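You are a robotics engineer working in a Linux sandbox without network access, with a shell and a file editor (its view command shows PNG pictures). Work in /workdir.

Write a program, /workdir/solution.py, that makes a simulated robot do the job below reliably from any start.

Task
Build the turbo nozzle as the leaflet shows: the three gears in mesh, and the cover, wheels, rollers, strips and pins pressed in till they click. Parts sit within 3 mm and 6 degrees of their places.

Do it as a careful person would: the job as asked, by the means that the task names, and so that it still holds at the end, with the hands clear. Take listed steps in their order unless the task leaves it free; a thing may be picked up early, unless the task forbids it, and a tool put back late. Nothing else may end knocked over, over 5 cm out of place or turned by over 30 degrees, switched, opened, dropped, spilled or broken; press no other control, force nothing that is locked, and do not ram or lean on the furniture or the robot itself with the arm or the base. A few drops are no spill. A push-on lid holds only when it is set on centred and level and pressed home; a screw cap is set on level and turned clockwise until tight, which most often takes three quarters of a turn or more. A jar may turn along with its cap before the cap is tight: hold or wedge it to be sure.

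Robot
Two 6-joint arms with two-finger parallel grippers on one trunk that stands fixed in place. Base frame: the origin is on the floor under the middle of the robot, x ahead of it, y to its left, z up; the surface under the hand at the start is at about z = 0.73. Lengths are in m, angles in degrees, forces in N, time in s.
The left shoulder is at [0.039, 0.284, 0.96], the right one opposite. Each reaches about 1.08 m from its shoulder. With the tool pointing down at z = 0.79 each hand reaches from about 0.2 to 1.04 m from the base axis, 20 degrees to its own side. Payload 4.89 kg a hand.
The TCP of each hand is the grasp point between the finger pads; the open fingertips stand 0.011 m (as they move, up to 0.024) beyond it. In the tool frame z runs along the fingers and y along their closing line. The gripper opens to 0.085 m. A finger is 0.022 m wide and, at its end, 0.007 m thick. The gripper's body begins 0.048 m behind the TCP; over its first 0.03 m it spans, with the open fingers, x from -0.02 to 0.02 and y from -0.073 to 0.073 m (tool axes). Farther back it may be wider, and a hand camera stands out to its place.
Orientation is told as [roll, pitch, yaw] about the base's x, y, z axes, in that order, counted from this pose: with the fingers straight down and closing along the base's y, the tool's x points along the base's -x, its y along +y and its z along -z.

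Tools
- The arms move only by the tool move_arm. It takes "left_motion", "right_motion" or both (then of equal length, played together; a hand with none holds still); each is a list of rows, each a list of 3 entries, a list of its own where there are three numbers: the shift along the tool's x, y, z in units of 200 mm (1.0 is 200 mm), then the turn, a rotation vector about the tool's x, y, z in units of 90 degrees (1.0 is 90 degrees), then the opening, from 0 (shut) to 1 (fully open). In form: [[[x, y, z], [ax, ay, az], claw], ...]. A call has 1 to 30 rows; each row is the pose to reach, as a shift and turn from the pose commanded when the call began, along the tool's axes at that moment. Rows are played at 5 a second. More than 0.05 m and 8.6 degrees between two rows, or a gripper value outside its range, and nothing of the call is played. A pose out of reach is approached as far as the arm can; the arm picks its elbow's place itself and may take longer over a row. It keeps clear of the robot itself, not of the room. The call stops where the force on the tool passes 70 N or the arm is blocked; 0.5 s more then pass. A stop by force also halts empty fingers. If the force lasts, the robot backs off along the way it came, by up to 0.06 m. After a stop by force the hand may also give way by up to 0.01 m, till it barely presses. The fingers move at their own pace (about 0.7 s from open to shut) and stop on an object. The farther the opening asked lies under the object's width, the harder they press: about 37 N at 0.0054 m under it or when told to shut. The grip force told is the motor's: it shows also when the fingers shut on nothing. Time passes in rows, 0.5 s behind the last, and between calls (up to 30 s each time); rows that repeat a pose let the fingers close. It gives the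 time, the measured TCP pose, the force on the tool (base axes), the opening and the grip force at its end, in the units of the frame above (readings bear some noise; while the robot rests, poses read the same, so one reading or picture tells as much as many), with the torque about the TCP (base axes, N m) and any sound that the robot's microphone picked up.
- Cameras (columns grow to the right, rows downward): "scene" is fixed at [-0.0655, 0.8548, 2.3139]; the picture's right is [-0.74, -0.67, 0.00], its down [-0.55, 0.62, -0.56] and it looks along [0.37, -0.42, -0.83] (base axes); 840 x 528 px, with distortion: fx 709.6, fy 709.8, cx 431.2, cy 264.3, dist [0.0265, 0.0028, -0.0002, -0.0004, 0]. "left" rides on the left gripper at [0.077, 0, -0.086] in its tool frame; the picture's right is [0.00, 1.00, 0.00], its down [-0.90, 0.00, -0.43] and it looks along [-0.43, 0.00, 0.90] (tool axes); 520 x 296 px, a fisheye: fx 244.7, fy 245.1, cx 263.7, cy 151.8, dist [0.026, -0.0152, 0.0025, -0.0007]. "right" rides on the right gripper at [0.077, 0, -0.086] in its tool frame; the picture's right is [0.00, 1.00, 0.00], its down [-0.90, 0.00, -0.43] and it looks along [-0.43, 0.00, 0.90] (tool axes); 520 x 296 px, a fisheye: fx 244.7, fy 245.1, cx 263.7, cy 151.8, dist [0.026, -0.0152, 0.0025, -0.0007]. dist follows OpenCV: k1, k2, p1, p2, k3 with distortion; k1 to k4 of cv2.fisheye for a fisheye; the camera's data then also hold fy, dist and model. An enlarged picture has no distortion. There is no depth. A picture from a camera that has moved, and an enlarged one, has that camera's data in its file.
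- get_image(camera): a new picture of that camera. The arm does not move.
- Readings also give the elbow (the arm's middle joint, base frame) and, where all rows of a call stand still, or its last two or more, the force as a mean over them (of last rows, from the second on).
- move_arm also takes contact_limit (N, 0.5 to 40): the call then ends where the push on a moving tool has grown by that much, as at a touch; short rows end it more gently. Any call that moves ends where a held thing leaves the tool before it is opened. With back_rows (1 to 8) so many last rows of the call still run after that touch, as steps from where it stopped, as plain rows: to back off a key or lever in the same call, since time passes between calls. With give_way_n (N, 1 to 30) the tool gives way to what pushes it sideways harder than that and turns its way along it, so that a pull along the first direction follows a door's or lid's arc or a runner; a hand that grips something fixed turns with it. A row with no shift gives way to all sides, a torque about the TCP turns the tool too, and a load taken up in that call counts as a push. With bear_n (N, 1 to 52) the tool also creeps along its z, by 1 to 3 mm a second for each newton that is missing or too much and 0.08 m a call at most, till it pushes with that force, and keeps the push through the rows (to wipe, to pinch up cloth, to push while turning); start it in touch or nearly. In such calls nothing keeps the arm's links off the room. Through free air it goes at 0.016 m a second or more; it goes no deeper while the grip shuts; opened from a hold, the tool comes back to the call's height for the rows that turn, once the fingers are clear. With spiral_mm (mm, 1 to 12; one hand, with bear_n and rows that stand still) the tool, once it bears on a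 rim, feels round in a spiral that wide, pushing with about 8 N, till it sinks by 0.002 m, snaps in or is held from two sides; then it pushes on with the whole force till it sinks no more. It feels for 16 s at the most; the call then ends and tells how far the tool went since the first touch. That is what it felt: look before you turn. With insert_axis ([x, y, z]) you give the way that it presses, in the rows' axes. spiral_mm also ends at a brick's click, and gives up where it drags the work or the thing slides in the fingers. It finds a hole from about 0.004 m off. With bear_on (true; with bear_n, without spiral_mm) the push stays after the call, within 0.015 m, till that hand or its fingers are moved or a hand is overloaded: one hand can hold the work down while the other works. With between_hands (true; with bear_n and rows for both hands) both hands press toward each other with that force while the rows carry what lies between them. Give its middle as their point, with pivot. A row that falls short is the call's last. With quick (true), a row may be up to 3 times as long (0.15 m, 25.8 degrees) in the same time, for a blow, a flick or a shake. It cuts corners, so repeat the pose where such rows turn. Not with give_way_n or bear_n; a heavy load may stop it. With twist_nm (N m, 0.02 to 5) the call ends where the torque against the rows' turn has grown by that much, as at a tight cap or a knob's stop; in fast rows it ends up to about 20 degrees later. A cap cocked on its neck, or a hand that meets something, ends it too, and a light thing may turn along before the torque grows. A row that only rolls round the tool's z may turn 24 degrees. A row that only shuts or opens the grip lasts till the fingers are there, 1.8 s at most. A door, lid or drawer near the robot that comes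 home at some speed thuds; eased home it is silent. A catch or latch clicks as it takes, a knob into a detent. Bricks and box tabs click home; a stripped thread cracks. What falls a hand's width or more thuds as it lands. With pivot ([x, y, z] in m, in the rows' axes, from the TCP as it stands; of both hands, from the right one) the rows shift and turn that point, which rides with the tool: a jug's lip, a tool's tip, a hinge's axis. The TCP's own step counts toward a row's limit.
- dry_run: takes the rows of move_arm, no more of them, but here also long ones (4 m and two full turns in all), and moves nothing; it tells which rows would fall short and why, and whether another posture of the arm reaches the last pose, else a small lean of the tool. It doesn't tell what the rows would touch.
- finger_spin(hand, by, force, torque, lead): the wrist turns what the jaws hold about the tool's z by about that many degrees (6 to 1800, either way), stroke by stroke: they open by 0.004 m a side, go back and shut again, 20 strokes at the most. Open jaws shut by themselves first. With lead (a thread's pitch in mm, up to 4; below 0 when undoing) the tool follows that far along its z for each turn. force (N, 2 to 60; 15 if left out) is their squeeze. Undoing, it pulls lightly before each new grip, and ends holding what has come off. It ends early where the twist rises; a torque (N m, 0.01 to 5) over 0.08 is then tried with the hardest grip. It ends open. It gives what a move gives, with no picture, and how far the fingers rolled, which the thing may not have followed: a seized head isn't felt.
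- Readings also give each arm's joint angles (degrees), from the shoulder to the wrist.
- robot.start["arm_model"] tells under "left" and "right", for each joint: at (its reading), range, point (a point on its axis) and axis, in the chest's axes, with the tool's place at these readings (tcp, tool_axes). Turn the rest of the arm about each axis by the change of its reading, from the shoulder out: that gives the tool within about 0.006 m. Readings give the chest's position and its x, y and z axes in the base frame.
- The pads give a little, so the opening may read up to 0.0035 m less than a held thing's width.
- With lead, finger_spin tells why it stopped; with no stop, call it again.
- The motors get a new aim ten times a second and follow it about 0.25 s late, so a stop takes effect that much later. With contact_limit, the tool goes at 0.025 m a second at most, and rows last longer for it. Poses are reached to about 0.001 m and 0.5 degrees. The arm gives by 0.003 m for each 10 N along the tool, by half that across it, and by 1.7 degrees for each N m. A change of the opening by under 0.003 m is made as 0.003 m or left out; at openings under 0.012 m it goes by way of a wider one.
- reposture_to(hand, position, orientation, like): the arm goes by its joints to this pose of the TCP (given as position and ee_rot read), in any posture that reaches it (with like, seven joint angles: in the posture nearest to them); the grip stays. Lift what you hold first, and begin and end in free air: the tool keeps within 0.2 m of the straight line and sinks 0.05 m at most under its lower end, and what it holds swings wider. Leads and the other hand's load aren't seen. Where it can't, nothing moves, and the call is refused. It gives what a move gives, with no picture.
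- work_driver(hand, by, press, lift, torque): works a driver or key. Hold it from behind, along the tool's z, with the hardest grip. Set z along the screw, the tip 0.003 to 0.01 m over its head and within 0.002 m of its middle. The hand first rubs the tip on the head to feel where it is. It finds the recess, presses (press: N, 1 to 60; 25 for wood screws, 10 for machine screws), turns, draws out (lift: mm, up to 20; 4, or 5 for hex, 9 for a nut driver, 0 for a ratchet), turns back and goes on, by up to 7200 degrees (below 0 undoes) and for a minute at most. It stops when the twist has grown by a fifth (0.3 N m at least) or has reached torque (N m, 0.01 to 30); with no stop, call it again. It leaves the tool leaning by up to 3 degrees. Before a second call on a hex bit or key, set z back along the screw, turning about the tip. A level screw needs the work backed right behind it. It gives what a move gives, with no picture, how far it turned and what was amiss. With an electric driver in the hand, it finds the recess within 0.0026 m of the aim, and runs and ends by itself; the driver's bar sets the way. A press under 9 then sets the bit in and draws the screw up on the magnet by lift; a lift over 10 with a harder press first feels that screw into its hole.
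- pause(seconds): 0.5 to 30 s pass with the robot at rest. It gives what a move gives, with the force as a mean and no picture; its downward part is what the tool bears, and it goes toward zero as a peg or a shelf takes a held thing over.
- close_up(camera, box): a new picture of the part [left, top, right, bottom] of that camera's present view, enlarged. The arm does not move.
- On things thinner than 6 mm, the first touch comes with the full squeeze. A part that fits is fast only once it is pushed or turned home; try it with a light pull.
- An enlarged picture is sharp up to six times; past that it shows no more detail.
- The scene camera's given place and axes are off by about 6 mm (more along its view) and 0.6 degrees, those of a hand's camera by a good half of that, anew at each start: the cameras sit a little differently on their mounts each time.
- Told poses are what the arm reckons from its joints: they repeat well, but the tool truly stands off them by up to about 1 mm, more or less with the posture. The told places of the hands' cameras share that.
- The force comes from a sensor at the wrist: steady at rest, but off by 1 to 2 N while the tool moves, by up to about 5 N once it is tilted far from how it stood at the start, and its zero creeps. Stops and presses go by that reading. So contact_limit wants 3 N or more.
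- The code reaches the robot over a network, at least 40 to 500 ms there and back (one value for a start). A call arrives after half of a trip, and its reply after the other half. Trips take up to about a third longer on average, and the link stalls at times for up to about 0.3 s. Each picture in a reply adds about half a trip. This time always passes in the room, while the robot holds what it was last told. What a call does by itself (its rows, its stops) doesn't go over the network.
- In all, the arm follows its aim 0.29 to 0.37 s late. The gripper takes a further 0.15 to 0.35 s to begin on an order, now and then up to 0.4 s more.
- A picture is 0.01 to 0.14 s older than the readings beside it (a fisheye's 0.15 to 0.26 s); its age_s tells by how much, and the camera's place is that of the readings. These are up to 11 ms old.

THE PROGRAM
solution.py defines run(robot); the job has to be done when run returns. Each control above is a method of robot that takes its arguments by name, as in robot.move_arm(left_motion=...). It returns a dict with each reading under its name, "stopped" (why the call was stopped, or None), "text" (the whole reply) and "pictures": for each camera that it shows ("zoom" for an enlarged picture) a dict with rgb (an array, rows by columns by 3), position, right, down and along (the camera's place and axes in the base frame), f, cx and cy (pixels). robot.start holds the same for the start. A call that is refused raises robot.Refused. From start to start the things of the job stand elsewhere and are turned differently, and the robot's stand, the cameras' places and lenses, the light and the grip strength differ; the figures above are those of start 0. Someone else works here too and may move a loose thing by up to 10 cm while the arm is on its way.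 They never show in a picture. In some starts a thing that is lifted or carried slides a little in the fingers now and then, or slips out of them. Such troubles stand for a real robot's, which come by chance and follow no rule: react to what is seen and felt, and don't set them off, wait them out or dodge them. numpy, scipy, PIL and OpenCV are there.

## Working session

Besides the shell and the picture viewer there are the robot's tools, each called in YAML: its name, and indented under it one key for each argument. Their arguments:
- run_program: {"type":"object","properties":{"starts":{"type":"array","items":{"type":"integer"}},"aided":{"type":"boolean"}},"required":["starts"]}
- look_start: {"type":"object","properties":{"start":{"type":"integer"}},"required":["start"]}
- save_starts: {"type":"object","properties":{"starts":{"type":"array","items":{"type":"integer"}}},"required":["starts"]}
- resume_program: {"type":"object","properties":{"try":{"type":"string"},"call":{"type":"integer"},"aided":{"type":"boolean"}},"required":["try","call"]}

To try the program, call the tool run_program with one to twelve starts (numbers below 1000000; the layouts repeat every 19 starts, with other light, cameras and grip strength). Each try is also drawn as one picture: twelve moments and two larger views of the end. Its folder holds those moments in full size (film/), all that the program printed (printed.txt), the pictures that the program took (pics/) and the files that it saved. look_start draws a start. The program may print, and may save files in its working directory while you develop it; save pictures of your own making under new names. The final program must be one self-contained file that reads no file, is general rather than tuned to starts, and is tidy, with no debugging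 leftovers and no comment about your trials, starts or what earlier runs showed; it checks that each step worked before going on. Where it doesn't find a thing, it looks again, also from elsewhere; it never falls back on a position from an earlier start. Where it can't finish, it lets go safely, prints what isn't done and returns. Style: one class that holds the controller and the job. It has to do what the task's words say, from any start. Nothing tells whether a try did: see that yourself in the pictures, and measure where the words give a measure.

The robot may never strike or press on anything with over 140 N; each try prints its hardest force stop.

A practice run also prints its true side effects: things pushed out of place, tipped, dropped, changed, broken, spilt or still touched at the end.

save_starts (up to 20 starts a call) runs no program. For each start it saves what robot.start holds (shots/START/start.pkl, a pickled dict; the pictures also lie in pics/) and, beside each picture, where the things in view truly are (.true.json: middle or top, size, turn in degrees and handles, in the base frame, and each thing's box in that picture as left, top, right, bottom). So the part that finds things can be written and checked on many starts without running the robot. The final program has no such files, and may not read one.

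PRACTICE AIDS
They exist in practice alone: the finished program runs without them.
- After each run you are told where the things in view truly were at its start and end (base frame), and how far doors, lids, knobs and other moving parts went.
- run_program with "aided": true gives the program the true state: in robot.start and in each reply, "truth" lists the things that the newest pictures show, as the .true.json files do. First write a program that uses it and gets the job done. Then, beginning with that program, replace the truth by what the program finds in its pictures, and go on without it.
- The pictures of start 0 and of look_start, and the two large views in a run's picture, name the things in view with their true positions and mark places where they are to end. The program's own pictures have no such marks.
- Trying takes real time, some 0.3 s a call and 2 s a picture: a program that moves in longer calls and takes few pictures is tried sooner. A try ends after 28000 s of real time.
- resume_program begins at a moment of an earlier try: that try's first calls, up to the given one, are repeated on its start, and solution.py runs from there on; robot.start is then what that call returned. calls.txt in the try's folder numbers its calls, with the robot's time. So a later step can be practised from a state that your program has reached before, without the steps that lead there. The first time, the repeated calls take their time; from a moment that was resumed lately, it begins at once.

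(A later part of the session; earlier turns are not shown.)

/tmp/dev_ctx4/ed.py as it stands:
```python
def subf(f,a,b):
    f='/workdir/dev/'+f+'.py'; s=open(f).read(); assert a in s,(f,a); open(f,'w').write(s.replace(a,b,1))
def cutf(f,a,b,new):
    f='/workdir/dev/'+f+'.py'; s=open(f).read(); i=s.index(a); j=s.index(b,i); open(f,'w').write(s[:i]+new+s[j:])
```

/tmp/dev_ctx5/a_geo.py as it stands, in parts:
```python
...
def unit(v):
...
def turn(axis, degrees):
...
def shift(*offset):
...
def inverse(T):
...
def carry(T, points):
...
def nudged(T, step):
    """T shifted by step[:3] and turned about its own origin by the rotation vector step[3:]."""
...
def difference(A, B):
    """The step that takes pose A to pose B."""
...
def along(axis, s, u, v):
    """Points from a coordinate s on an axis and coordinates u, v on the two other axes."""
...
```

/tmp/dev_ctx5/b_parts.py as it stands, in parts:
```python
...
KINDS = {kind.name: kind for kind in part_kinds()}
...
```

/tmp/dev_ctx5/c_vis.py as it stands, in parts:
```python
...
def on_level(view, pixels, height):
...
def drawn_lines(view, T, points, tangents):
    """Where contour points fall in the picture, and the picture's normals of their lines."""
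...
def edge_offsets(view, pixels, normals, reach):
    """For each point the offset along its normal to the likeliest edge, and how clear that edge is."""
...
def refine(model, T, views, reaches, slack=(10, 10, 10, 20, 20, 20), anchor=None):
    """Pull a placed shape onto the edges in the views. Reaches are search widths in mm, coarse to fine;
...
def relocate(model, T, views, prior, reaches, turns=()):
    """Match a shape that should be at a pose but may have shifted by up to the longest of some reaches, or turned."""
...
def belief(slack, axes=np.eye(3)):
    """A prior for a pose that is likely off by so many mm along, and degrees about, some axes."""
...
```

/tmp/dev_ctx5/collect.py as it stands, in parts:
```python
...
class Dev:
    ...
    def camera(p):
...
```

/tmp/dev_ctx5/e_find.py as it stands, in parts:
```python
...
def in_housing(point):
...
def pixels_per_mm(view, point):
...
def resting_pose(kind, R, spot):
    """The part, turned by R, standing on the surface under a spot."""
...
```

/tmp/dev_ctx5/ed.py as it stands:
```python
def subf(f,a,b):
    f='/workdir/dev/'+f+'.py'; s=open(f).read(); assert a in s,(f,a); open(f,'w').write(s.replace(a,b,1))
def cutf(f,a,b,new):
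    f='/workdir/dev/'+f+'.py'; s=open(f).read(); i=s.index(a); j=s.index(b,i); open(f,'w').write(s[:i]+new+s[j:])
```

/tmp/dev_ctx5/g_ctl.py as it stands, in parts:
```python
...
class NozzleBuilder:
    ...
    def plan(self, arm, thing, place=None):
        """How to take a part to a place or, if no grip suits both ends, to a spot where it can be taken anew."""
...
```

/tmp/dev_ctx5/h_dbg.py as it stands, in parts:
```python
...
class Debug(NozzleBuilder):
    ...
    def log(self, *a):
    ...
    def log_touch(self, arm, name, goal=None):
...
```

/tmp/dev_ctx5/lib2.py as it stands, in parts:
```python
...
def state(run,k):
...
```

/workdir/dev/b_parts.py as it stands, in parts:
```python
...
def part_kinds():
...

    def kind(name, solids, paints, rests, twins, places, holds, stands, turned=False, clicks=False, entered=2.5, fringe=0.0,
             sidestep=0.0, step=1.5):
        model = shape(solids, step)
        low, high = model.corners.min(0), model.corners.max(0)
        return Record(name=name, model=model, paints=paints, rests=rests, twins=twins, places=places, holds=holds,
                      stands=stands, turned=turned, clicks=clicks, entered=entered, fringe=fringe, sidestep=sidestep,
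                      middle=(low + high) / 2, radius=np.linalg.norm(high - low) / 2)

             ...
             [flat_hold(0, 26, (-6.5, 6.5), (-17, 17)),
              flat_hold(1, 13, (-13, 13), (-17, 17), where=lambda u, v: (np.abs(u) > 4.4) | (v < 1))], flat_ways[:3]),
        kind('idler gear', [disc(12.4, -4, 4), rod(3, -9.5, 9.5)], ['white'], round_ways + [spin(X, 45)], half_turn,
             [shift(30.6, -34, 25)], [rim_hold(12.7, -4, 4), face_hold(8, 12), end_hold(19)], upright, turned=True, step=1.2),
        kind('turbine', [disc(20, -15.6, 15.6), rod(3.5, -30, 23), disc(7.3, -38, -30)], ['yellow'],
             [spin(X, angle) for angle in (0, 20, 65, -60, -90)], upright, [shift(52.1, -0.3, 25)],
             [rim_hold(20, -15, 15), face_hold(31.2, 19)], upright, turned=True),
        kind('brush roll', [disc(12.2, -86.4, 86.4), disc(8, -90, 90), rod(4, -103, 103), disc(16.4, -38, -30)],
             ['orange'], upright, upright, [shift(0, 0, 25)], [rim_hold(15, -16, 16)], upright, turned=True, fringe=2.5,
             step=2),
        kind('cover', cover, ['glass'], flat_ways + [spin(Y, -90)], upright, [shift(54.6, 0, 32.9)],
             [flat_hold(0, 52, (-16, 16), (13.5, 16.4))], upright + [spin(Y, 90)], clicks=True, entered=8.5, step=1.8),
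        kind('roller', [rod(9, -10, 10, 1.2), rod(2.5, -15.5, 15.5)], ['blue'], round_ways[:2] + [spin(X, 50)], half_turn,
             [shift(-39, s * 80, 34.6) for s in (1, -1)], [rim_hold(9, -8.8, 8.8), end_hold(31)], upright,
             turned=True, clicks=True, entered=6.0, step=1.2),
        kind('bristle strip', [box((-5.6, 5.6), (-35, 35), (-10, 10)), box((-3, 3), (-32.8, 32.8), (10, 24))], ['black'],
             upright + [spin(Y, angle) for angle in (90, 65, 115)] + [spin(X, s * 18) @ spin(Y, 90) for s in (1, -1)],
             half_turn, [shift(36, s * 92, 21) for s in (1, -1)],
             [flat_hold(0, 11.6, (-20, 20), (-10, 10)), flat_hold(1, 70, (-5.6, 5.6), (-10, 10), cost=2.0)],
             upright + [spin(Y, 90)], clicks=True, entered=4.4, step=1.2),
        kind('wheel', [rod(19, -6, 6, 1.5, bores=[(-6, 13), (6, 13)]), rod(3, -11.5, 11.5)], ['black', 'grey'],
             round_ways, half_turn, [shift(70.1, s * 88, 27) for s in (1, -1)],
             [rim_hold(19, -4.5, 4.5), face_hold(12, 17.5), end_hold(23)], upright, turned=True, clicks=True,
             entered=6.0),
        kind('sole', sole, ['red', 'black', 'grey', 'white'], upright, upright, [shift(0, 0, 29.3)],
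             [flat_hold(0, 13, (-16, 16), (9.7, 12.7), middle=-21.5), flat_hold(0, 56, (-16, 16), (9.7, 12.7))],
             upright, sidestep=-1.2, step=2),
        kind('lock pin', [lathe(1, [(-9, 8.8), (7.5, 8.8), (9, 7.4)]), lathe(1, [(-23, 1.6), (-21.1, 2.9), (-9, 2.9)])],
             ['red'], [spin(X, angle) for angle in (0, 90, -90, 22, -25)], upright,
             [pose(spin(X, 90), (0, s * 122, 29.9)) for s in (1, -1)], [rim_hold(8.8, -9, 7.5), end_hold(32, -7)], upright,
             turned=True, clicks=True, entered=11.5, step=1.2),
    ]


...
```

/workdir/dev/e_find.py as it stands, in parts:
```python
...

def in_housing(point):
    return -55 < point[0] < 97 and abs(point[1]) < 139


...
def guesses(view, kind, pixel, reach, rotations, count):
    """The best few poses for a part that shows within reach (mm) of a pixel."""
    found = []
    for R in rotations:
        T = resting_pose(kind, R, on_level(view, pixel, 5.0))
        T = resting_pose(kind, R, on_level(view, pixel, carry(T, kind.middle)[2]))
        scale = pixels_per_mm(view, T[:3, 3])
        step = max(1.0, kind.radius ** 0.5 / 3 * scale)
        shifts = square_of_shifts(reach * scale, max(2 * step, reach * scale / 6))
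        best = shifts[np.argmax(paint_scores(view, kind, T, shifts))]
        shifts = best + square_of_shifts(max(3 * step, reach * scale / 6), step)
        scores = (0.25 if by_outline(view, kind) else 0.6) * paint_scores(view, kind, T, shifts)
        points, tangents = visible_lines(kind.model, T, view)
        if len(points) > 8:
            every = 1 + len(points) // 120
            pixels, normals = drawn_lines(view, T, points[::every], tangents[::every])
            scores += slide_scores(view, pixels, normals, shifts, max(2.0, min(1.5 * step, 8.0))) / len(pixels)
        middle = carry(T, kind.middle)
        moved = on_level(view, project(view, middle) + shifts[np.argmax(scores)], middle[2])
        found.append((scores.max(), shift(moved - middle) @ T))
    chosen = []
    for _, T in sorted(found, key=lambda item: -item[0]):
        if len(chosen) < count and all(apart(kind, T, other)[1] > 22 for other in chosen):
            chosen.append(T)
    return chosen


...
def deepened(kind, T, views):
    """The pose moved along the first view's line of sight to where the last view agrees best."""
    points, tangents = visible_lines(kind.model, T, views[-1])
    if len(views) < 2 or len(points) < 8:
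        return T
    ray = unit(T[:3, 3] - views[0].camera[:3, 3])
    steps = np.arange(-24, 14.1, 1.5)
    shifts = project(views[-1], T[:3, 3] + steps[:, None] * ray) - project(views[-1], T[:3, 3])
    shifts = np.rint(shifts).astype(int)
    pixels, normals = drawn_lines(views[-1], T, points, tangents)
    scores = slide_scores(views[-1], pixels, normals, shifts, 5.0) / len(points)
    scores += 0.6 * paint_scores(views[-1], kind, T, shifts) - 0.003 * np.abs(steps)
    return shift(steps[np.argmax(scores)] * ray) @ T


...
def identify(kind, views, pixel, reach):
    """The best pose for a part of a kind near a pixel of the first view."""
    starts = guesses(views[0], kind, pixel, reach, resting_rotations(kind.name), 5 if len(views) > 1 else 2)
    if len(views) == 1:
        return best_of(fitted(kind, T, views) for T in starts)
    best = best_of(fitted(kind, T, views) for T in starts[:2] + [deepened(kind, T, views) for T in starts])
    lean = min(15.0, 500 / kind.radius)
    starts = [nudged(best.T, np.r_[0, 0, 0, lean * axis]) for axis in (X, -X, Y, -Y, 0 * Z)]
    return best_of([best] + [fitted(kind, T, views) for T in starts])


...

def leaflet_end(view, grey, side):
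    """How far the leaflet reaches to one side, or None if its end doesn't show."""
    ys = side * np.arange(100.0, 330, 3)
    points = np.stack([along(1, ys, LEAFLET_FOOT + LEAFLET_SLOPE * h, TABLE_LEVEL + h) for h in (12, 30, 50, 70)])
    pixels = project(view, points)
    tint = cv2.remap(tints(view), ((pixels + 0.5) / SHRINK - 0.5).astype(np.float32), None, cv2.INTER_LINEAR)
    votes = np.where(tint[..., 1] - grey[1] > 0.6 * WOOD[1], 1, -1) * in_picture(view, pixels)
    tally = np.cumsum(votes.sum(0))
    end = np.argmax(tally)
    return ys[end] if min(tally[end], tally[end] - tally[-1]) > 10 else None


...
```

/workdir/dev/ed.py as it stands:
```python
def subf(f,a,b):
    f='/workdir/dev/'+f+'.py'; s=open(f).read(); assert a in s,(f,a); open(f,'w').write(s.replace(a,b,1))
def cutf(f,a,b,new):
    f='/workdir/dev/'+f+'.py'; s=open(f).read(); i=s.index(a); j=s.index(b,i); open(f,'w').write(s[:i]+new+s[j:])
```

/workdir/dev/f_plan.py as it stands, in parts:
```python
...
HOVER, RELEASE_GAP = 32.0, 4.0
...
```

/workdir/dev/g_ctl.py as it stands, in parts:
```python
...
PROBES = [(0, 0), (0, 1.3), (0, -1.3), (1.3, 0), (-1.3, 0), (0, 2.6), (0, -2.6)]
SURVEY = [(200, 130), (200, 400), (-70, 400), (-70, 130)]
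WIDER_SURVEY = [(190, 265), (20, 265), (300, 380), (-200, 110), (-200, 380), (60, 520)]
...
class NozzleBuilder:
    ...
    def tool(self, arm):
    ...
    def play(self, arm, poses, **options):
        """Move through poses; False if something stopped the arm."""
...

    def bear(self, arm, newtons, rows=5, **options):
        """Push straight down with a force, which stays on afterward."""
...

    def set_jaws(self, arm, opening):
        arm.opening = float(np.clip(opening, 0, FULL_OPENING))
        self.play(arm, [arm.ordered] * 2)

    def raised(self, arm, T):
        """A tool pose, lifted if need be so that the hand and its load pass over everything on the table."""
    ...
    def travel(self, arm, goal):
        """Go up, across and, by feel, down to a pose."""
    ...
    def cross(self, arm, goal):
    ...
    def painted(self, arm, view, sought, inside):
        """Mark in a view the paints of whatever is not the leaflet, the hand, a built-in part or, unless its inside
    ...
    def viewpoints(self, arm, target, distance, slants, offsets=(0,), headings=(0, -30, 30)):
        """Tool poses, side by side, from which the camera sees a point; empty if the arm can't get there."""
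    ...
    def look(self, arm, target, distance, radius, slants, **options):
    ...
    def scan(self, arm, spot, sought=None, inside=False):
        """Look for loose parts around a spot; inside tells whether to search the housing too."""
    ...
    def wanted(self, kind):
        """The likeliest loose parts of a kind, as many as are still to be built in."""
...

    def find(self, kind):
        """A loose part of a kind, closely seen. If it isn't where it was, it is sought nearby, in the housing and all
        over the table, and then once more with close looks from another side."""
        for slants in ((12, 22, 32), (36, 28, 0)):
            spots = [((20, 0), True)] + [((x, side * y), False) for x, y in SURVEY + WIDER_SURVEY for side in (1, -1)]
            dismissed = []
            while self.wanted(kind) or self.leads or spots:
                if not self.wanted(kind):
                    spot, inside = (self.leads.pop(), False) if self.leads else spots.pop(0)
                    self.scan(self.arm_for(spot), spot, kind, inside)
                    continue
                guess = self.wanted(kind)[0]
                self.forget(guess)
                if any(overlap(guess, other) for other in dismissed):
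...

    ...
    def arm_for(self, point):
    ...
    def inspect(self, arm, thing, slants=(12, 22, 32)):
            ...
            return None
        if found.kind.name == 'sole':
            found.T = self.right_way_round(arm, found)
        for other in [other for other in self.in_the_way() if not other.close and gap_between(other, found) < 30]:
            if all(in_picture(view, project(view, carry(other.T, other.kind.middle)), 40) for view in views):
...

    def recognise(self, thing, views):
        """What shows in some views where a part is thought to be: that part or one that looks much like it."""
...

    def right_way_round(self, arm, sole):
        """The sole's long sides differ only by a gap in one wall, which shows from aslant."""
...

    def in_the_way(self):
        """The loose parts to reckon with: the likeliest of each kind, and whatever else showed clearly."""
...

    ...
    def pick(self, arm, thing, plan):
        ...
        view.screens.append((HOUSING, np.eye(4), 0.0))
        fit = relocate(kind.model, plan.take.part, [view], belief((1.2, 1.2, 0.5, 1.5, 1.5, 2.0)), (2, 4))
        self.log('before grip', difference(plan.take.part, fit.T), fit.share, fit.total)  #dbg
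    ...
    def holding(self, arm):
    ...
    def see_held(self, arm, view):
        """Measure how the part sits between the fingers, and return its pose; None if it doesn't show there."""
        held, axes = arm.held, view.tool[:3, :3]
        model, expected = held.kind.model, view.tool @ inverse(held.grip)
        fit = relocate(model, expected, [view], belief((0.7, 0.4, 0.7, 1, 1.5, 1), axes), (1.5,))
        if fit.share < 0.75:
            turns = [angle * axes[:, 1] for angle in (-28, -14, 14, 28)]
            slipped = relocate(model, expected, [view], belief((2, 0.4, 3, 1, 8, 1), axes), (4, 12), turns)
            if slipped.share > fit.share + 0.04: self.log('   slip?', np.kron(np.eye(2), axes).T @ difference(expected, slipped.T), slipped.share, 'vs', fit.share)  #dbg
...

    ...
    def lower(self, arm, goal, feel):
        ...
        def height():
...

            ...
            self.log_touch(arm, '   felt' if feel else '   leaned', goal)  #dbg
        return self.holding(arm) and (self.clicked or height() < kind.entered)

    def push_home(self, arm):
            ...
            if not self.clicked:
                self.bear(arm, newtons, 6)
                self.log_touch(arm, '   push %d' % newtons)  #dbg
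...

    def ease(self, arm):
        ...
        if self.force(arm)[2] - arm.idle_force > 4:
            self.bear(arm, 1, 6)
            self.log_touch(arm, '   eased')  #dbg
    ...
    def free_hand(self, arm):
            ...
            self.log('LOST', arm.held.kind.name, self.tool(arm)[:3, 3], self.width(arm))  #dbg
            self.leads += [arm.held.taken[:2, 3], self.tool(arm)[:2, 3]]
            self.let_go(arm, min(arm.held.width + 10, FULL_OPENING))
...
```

```bash
cd /workdir; export OMP_NUM_THREADS=1 OPENBLAS_NUM_THREADS=1; cat > /tmp/e3.py <<'E'
exec(open('/workdir/dev/ed.py').read())
# cover place, entered levels
subf('b_parts',"[shift(54.6, 0, 32.9)]","[shift(55, 0, 32.9)]")
subf('b_parts',"clicks=True, entered=8.5, step=1.8)","clicks=True, entered=8.5,\n             sidestep=0.2, step=1.8)")
subf('b_parts',"clicks=False, entered=2.5, fringe","clicks=False, entered=5.5, fringe")
subf('b_parts',"upright, turned=True, fringe=2.5,\n             step=2)","upright, turned=True, entered=4.0,\n             fringe=2.5, step=2)")
subf('b_parts',"upright, sidestep=-1.2, step=2)","upright, entered=2.5, sidestep=-1.2, step=2)")
# brush axial starts
subf('e_find','''    starts = [nudged(best.T, np.r_[0, 0, 0, lean * axis]) for axis in (X, -X, Y, -Y, 0 * Z)]
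''','''    starts = [nudged(best.T, np.r_[0, 0, 0, lean * axis]) for axis in (X, -X, Y, -Y, 0 * Z)]
    starts += [best.T @ shift(0, slip, 0) for slip in (-8, -4, 4, 8) if kind.radius > 35]
''')
subf('g_ctl',"belief((1.2, 1.2, 0.5, 1.5, 1.5, 2.0)), (2, 4))","belief((1.2, 1.2, 0.5, 1.5, 1.5, 2.0)), (2, 4, 9))")
# way round
subf('g_ctl','''        if found.kind.name == 'sole':
            found.T = self.right_way_round(arm, found)
''','''        if found.kind.name in ('sole', 'cover') and found.T[2, 2] > 0.8:
            found.T = self.right_way_round(arm, found)
''')
cutf('g_ctl','    def right_way_round','    def in_the_way','''    def right_way_round(self, arm, thing):
        """The long sides of the sole, and of the clear cover, differ only in their walls, which show from aslant."""
        kind, poses = thing.kind, [thing.T, thing.T @ turn(Z, 180)]
        middle, heading = carry(thing.T, kind.middle), np.degrees(np.arctan2(thing.T[1, 0], thing.T[0, 0]))
        if kind.name == 'sole':
            views = self.look(arm, middle, 220, 80, (30, 38, 46), headings=(arm.side * ((heading + 90) % 180 - 90),))
            signs = [refine(kind.model, T, views, (2, 1.2, 0.7), (1,) * 6).even_share for T in poses]
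        else:
            headings = [arm.side * (heading % 180 - back) for back in sorted((90, 270, -90), key=lambda back: abs(heading % 180 - back))]
            views = self.look(arm, middle, 220, 70, (12, 0, 24, 36), offsets=(-95, 95), headings=headings)
            signs = [wall_shown(views, T) for T in poses]
        self.log('way round', np.array(signs))  #dbg
        return poses[np.argmax(signs)]

''')
subf('e_find','def leaflet_end(','''def wall_shown(views, T):
    """How clearly the lower edge of the cover's long wall shows in those views that face it; middling if none does."""
    points, signs = along(1, np.arange(-42.0, 42, 1.5), 26, -16.4), []
    for view in views:
        eye = carry(inverse(T), view.camera[:3, 3])
        if eye[0] > 0.23 * eye[2]:
            offsets, clear = edge_offsets(view, *drawn_lines(view, T, points, Y), max(1.5 * pixels_per_mm(view, T[:3, 3]), 2))
            signs.append(np.mean(clear * np.exp(-0.5 * ((offsets - np.median(offsets)) / 1.5) ** 2)))
    return max(signs, default=0.3)


def leaflet_end(''')
# in hand: slips go with gravity
cutf('g_ctl','        held, axes = arm.held, view.tool[:3, :3]','        if fit.share < 0.75:','''        held, closing = arm.held, view.tool[:3, 1]
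        across = unit(np.cross(closing, Z))
        axes = np.c_[across, closing, np.cross(across, closing)]
        model, expected = held.kind.model, view.tool @ inverse(held.grip)
        fit = relocate(model, expected, [view], belief((0.6, 0.4, 1.5, 1, 1.5, 1), axes), (1.5,))
''')
subf('g_ctl',"turns = [angle * axes[:, 1] for angle in (-28, -14, 14, 28)]","turns = [angle * closing for angle in (-28, -14, 14, 28)]")
subf('g_ctl',"belief((2, 0.4, 3, 1, 8, 1), axes)","belief((1.5, 0.4, 4, 1, 8, 1), axes)")
subf('g_ctl','''"""Measure how the part sits between the fingers, and return its pose; None if it doesn't show there."""''','''"""Measure how the part sits between the fingers, where it slides mostly downward, and return its pose;
        None if it doesn't show there."""''')
# wiggle
cutf('g_ctl','    def bear(self','    def set_jaws','''    def bear(self, arm, newtons, offsets=[(0, 0)] * 3, **options):
        """Push straight down with a force, which stays on afterward, while the tool passes some sideways offsets."""
        poses = [shift(*offset, 0) @ arm.ordered for offset in offsets for _ in range(2)]
        return self.play(arm, poses, bear_n=float(np.clip(newtons + arm.idle_force, 1, 52)),
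                         insert_axis=(-arm.ordered[2, :3]).tolist(), **options)

''')
subf('g_ctl',"self.bear(arm, newtons, 6)","self.bear(arm, newtons)")
subf('g_ctl',"self.bear(arm, 1, 6)","self.bear(arm, 1)")
subf('g_ctl','''        return self.holding(arm) and (self.clicked or height() < kind.entered)
''','''        if height() > kind.entered and self.holding(arm) and not (feel or self.clicked):
            self.bear(arm, 6, WIGGLE)
            self.log_touch(arm, '   wiggled', goal)  #dbg
        astray = np.linalg.norm(self.tool(arm)[:2, 3] - goal[:2, 3]) > 5
        return self.holding(arm) and (self.clicked or height() < kind.entered and not astray)
''')
subf('g_ctl',"SURVEY = [","WIGGLE = [(0, 1.4), (0, 1.4), (0, -1.4), (0, -1.4), (1.4, 0), (1.4, 0), (-1.4, 0), (-1.4, 0), (0, 0), (0, 0), (0, 0)]\nSURVEY = [")
E
python3 /tmp/e3.py; grep -n "def carry" -A4 dev/a_geo.py; grep -n "def along" -A6 dev/a_geo.py; grep -n "def difference" -A12 dev/a_geo.py; cat > dev/t31.py <<'E'
exec(open('/workdir/dev/lib2.py').read())
run='020_start54'; b=state(run,4); kind=KINDS['brush roll']; arm=b.arms[0]
th=b.wanted(kind)[0]; vs=[b.painted(arm,view(run,n),kind,False) for n in (45,46)]
f=b.recognise(th,vs); print(f.T[:3,3],f.score,f.share)
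v=view(run,47); E=v.tool@shift(0,0,HOVER)@inverse(view(run,48).d['held'][1])
g=relocate(kind.model,E,[v],belief((1.2, 1.2, 0.5, 1.5, 1.5, 2.0)),(2,4,9)); print(difference(E,g.T),g.share)
E
python3 dev/t31.py
```

```text
44:def carry(T, points):
45-    return points @ T[:3, :3].T + T[:3, 3]
46-
47-
48-def rotvec(R):
68:def along(axis, s, u, v):
69-    """Points from a coordinate s on an axis and coordinates u, v on the two other axes."""
70-    columns = list(np.broadcast_arrays(u, v, s))
71-    columns.insert(axis, columns.pop())
72-    return np.stack(columns, -1).astype(float)
73-
74-
57:def difference(A, B):
58-    """The step that takes pose A to pose B."""
59-    return np.r_[B[:3, 3] - A[:3, 3], rotvec(B[:3, :3] @ A[:3, :3].T)]
60-
61-
62-def angle_between(a, b):
63-    return np.degrees(np.arccos(np.clip(np.dot(unit(a), unit(b)), -1, 1)))
64-
65-
66-# ---------------------------------------------------------------- shapes built from convex solids
67-
68-def along(axis, s, u, v):
69-    """Points from a coordinate s on an axis and coordinates u, v on the two other axes."""
[339.92 261.27   3.03] 0.9836217516140843 0.7565034254438375
[-0.36  0.87 -0.17 -0.15  0.35  0.23] 0.5279706017825359
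```

```bash
cd /workdir; export OMP_NUM_THREADS=1 OPENBLAS_NUM_THREADS=1; cat > /tmp/e4.py <<'E'
exec(open('/workdir/dev/ed.py').read())
cutf('g_ctl','    def find(self, kind):','                guess = self.wanted(kind)[0]','''    def find(self, kind):
        """A loose part of a kind, closely seen. If it isn't where it was, it is sought nearby, all over the table and
        in the housing, and then once more with close looks from another side."""
        for slants in ((12, 22, 32), (36, 28, 0)):
            spots = [(x, side * y) for x, y in SURVEY for side in (1, -1)] + [(20, 0)]
            spots += [(x, side * y) for x, y in WIDER_SURVEY for side in (1, -1)]
            dismissed = []
            while self.wanted(kind) or self.leads or spots:
                if self.leads or not self.wanted(kind):
                    spot = self.leads.pop() if self.leads else spots.pop(0)
                    self.scan(self.arm_for(spot), spot, kind, in_housing(spot, 25))
                    continue
''')
subf('g_ctl',"self.leads += [arm.held.taken[:2, 3], self.tool(arm)[:2, 3]]","self.leads.append(self.tool(arm)[:2, 3])")
subf('e_find','''def in_housing(point):
    return -55 < point[0] < 97 and abs(point[1]) < 139
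''','''def in_housing(point, margin=0.0):
    return -55 - margin < point[0] < 97 + margin and abs(point[1]) < 139 + margin
''')
subf('e_find','''        T = resting_pose(kind, R, on_level(view, pixel, carry(T, kind.middle)[2]))
''','''        lift = shift(0, 0, 16 if in_housing(on_level(view, pixel, 25.0)) else 0)
        T = lift @ resting_pose(kind, R, on_level(view, pixel, carry(lift @ T, kind.middle)[2]))
''')
subf('e_find',"steps = np.arange(-24, 14.1, 1.5)","steps = np.arange(-24, 16.6, 1.5)")
E
python3 /tmp/e4.py; cat > dev/x4.py <<'E'


class Dropper(Debug):
    """Practice only: lets a part fall over the housing once at each step from some step on."""
    def log_view(self, arm, view):
        super().log_view(arm, view)
    def shoot(self, arm, target, radius):
        return super().shoot(arm, target, radius)
    def insert(self, arm, plan):
        k = len(self.built)
        if not hasattr(self, 'first'):
            seed = int(1e4 * self.robot.start['left_position'][0] + 7e4 * self.robot.start['right_position'][1]) % 100000
            self.rng, self.dropped = np.random.default_rng(seed), set()
            self.first = FIRST[int(os.getcwd().split('start')[-1].split('/')[0]) % len(FIRST)] if 'start' in os.getcwd() else FIRST[seed % len(FIRST)]
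            self.log('first drop at', self.first, os.getcwd())
        if k < self.first or k in self.dropped or arm.held.kind.name in ('sole',):
            return super().insert(arm, plan)
        self.dropped.add(k)
        back = unit(np.r_[arm.held.taken[:2, 3] - plan.put.tool[:2, 3], 0])
        goal = self.raised(arm, shift(back * self.rng.uniform(5, 45)) @ plan.put.tool)
        held = arm.held
        for T in self.viewpoints(arm, (20, 0, 20), 330, (15, 25, 35), offsets=(-90, 0, 90)):
            self.travel(arm, T); self.shoot(arm, (20, 0, 20), 165); self.log('reference pic', self.n)
        self.travel(arm, goal)
        self.set_jaws(arm, min(held.width + 25, 85)); self.play(arm, [arm.ordered] * 5)
        self.log('DROPPED', held.kind.name, carry(self.tool(arm) @ inverse(held.grip), held.kind.middle))
        arm.held = None
        for T in self.viewpoints(arm, (20, 0, 20), 330, (15, 25, 35), offsets=(-90, 0, 90)):
            self.travel(arm, T); self.shoot(arm, (20, 0, 20), 165); self.log('after pic', self.n)
        for t in self.robot.get_image(camera='scene').get('truth', []):
            if held.kind.name.split()[-1] in t['name'] and 'middle' in t:
                self.log('   truth', t['name'], carry(inverse(arm.frame), 1000 * np.array(t['middle'])))
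        self.travel(arm, goal)
        arm.held = held
        return False


FIRST = [0, 2, 3, 4, 5, 6, 8, 8, 9, 10, 10, 13]


def run(robot):
    cv2.setNumThreads(1)
    Dropper(robot).run()
E
python3 - <<'E'
import json,glob
print(open(glob.glob('/workdir/shots/*/pics/000_scene.true.json')[0]).read()[:500])
E
grep -h "getcwd\|cwd" -r runs/020_start38/printed.txt | head -1; head -30 dev/build.py
```

```text
{"time_s": 0.0, "things": [{"name": "white bearing block", "centre": [0.451, 0.127, 0.747], "size": [0.013, 0.026, 0.034], "yaw": 92.0, "tilt": 0, "foot_top_z": [0.73, 0.764], "box": [349, 190, 367, 211]}, {"name": "white bearing block", "centre": [0.441, 0.196, 0.736], "size": [0.013, 0.026, 0.034], "yaw": 7.0, "tilt": 90, "foot_top_z": [0.73, 0.743], "box": [320, 168, 343, 190]}, {"name": "brush roll", "centre": [0.72, 0.21, 0.761], "size": [0.206, 0.034, 0.034], "yaw": -90.0, "tilt": 0, "foot
import sys,re
final='final' in sys.argv
src=''.join(open(f'/workdir/dev/{f}.py').read() for f in ('a_geo','b_models','b_parts','c_vis','d_kin','e_find','f_plan','g_ctl'))
if final:
    src=''.join(l for l in src.splitlines(True) if not l.rstrip().endswith('#dbg'))
else:
    res=[a for a in sys.argv[1:] if a.endswith('.pkl')]
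    src+=f'\n\nRESUME = {res[0] if res else None!r}\n'+open('/workdir/dev/h_dbg.py').read()
    for a in sys.argv[1:]:
        if a.endswith('.py'): src+='\n\n'+open(a).read()
compile(src,'s','exec'); open('/workdir/solution.py','w').write(src); print(len(src.splitlines()),'lines')
```

```bash
cd /workdir; python3 - <<'E'
s=open('dev/x4.py').read()
a=s.index("    def log_view"); b=s.index("    def insert")
s=s[:a]+s[b:]
a=s.index("            self.first = FIRST"); b=s.index("            self.log('first drop")
s=s[:a]+'''            self.first = FIRST[seed % len(FIRST)]
            for i, k0 in enumerate(FIRST):
                try: os.mkdir('/workdir/dev/claim/%d' % i); self.first = k0; break
                except OSError: pass
'''+s[b:]
s=s.replace("'middle' in t","'centre' in t").replace("np.array(t['middle'])))","np.array(t['centre'])), t.get('yaw'), t.get('tilt'))")
s=s.replace("for t in self.robot.get_image(camera='scene').get('truth', []):","truth = self.robot.get_image(camera=arm.name).get('truth', [])\n        for t in (truth['things'] if isinstance(truth, dict) else truth):")
s=s.replace("if held.kind.name.split()[-1] in t['name'] and","if isinstance(t, dict) and held.kind.name.split()[-1] in t.get('name', '') and")
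open('dev/x4.py','w').write(s)
E
rm -rf dev/claim; mkdir -m 777 dev/claim; python3 dev/build.py dev/x4.py; grep -rh "truth" runs/00*/printed.txt 2>/dev/null | head -2 | cut -c1-300
```

```text
1987 lines
```

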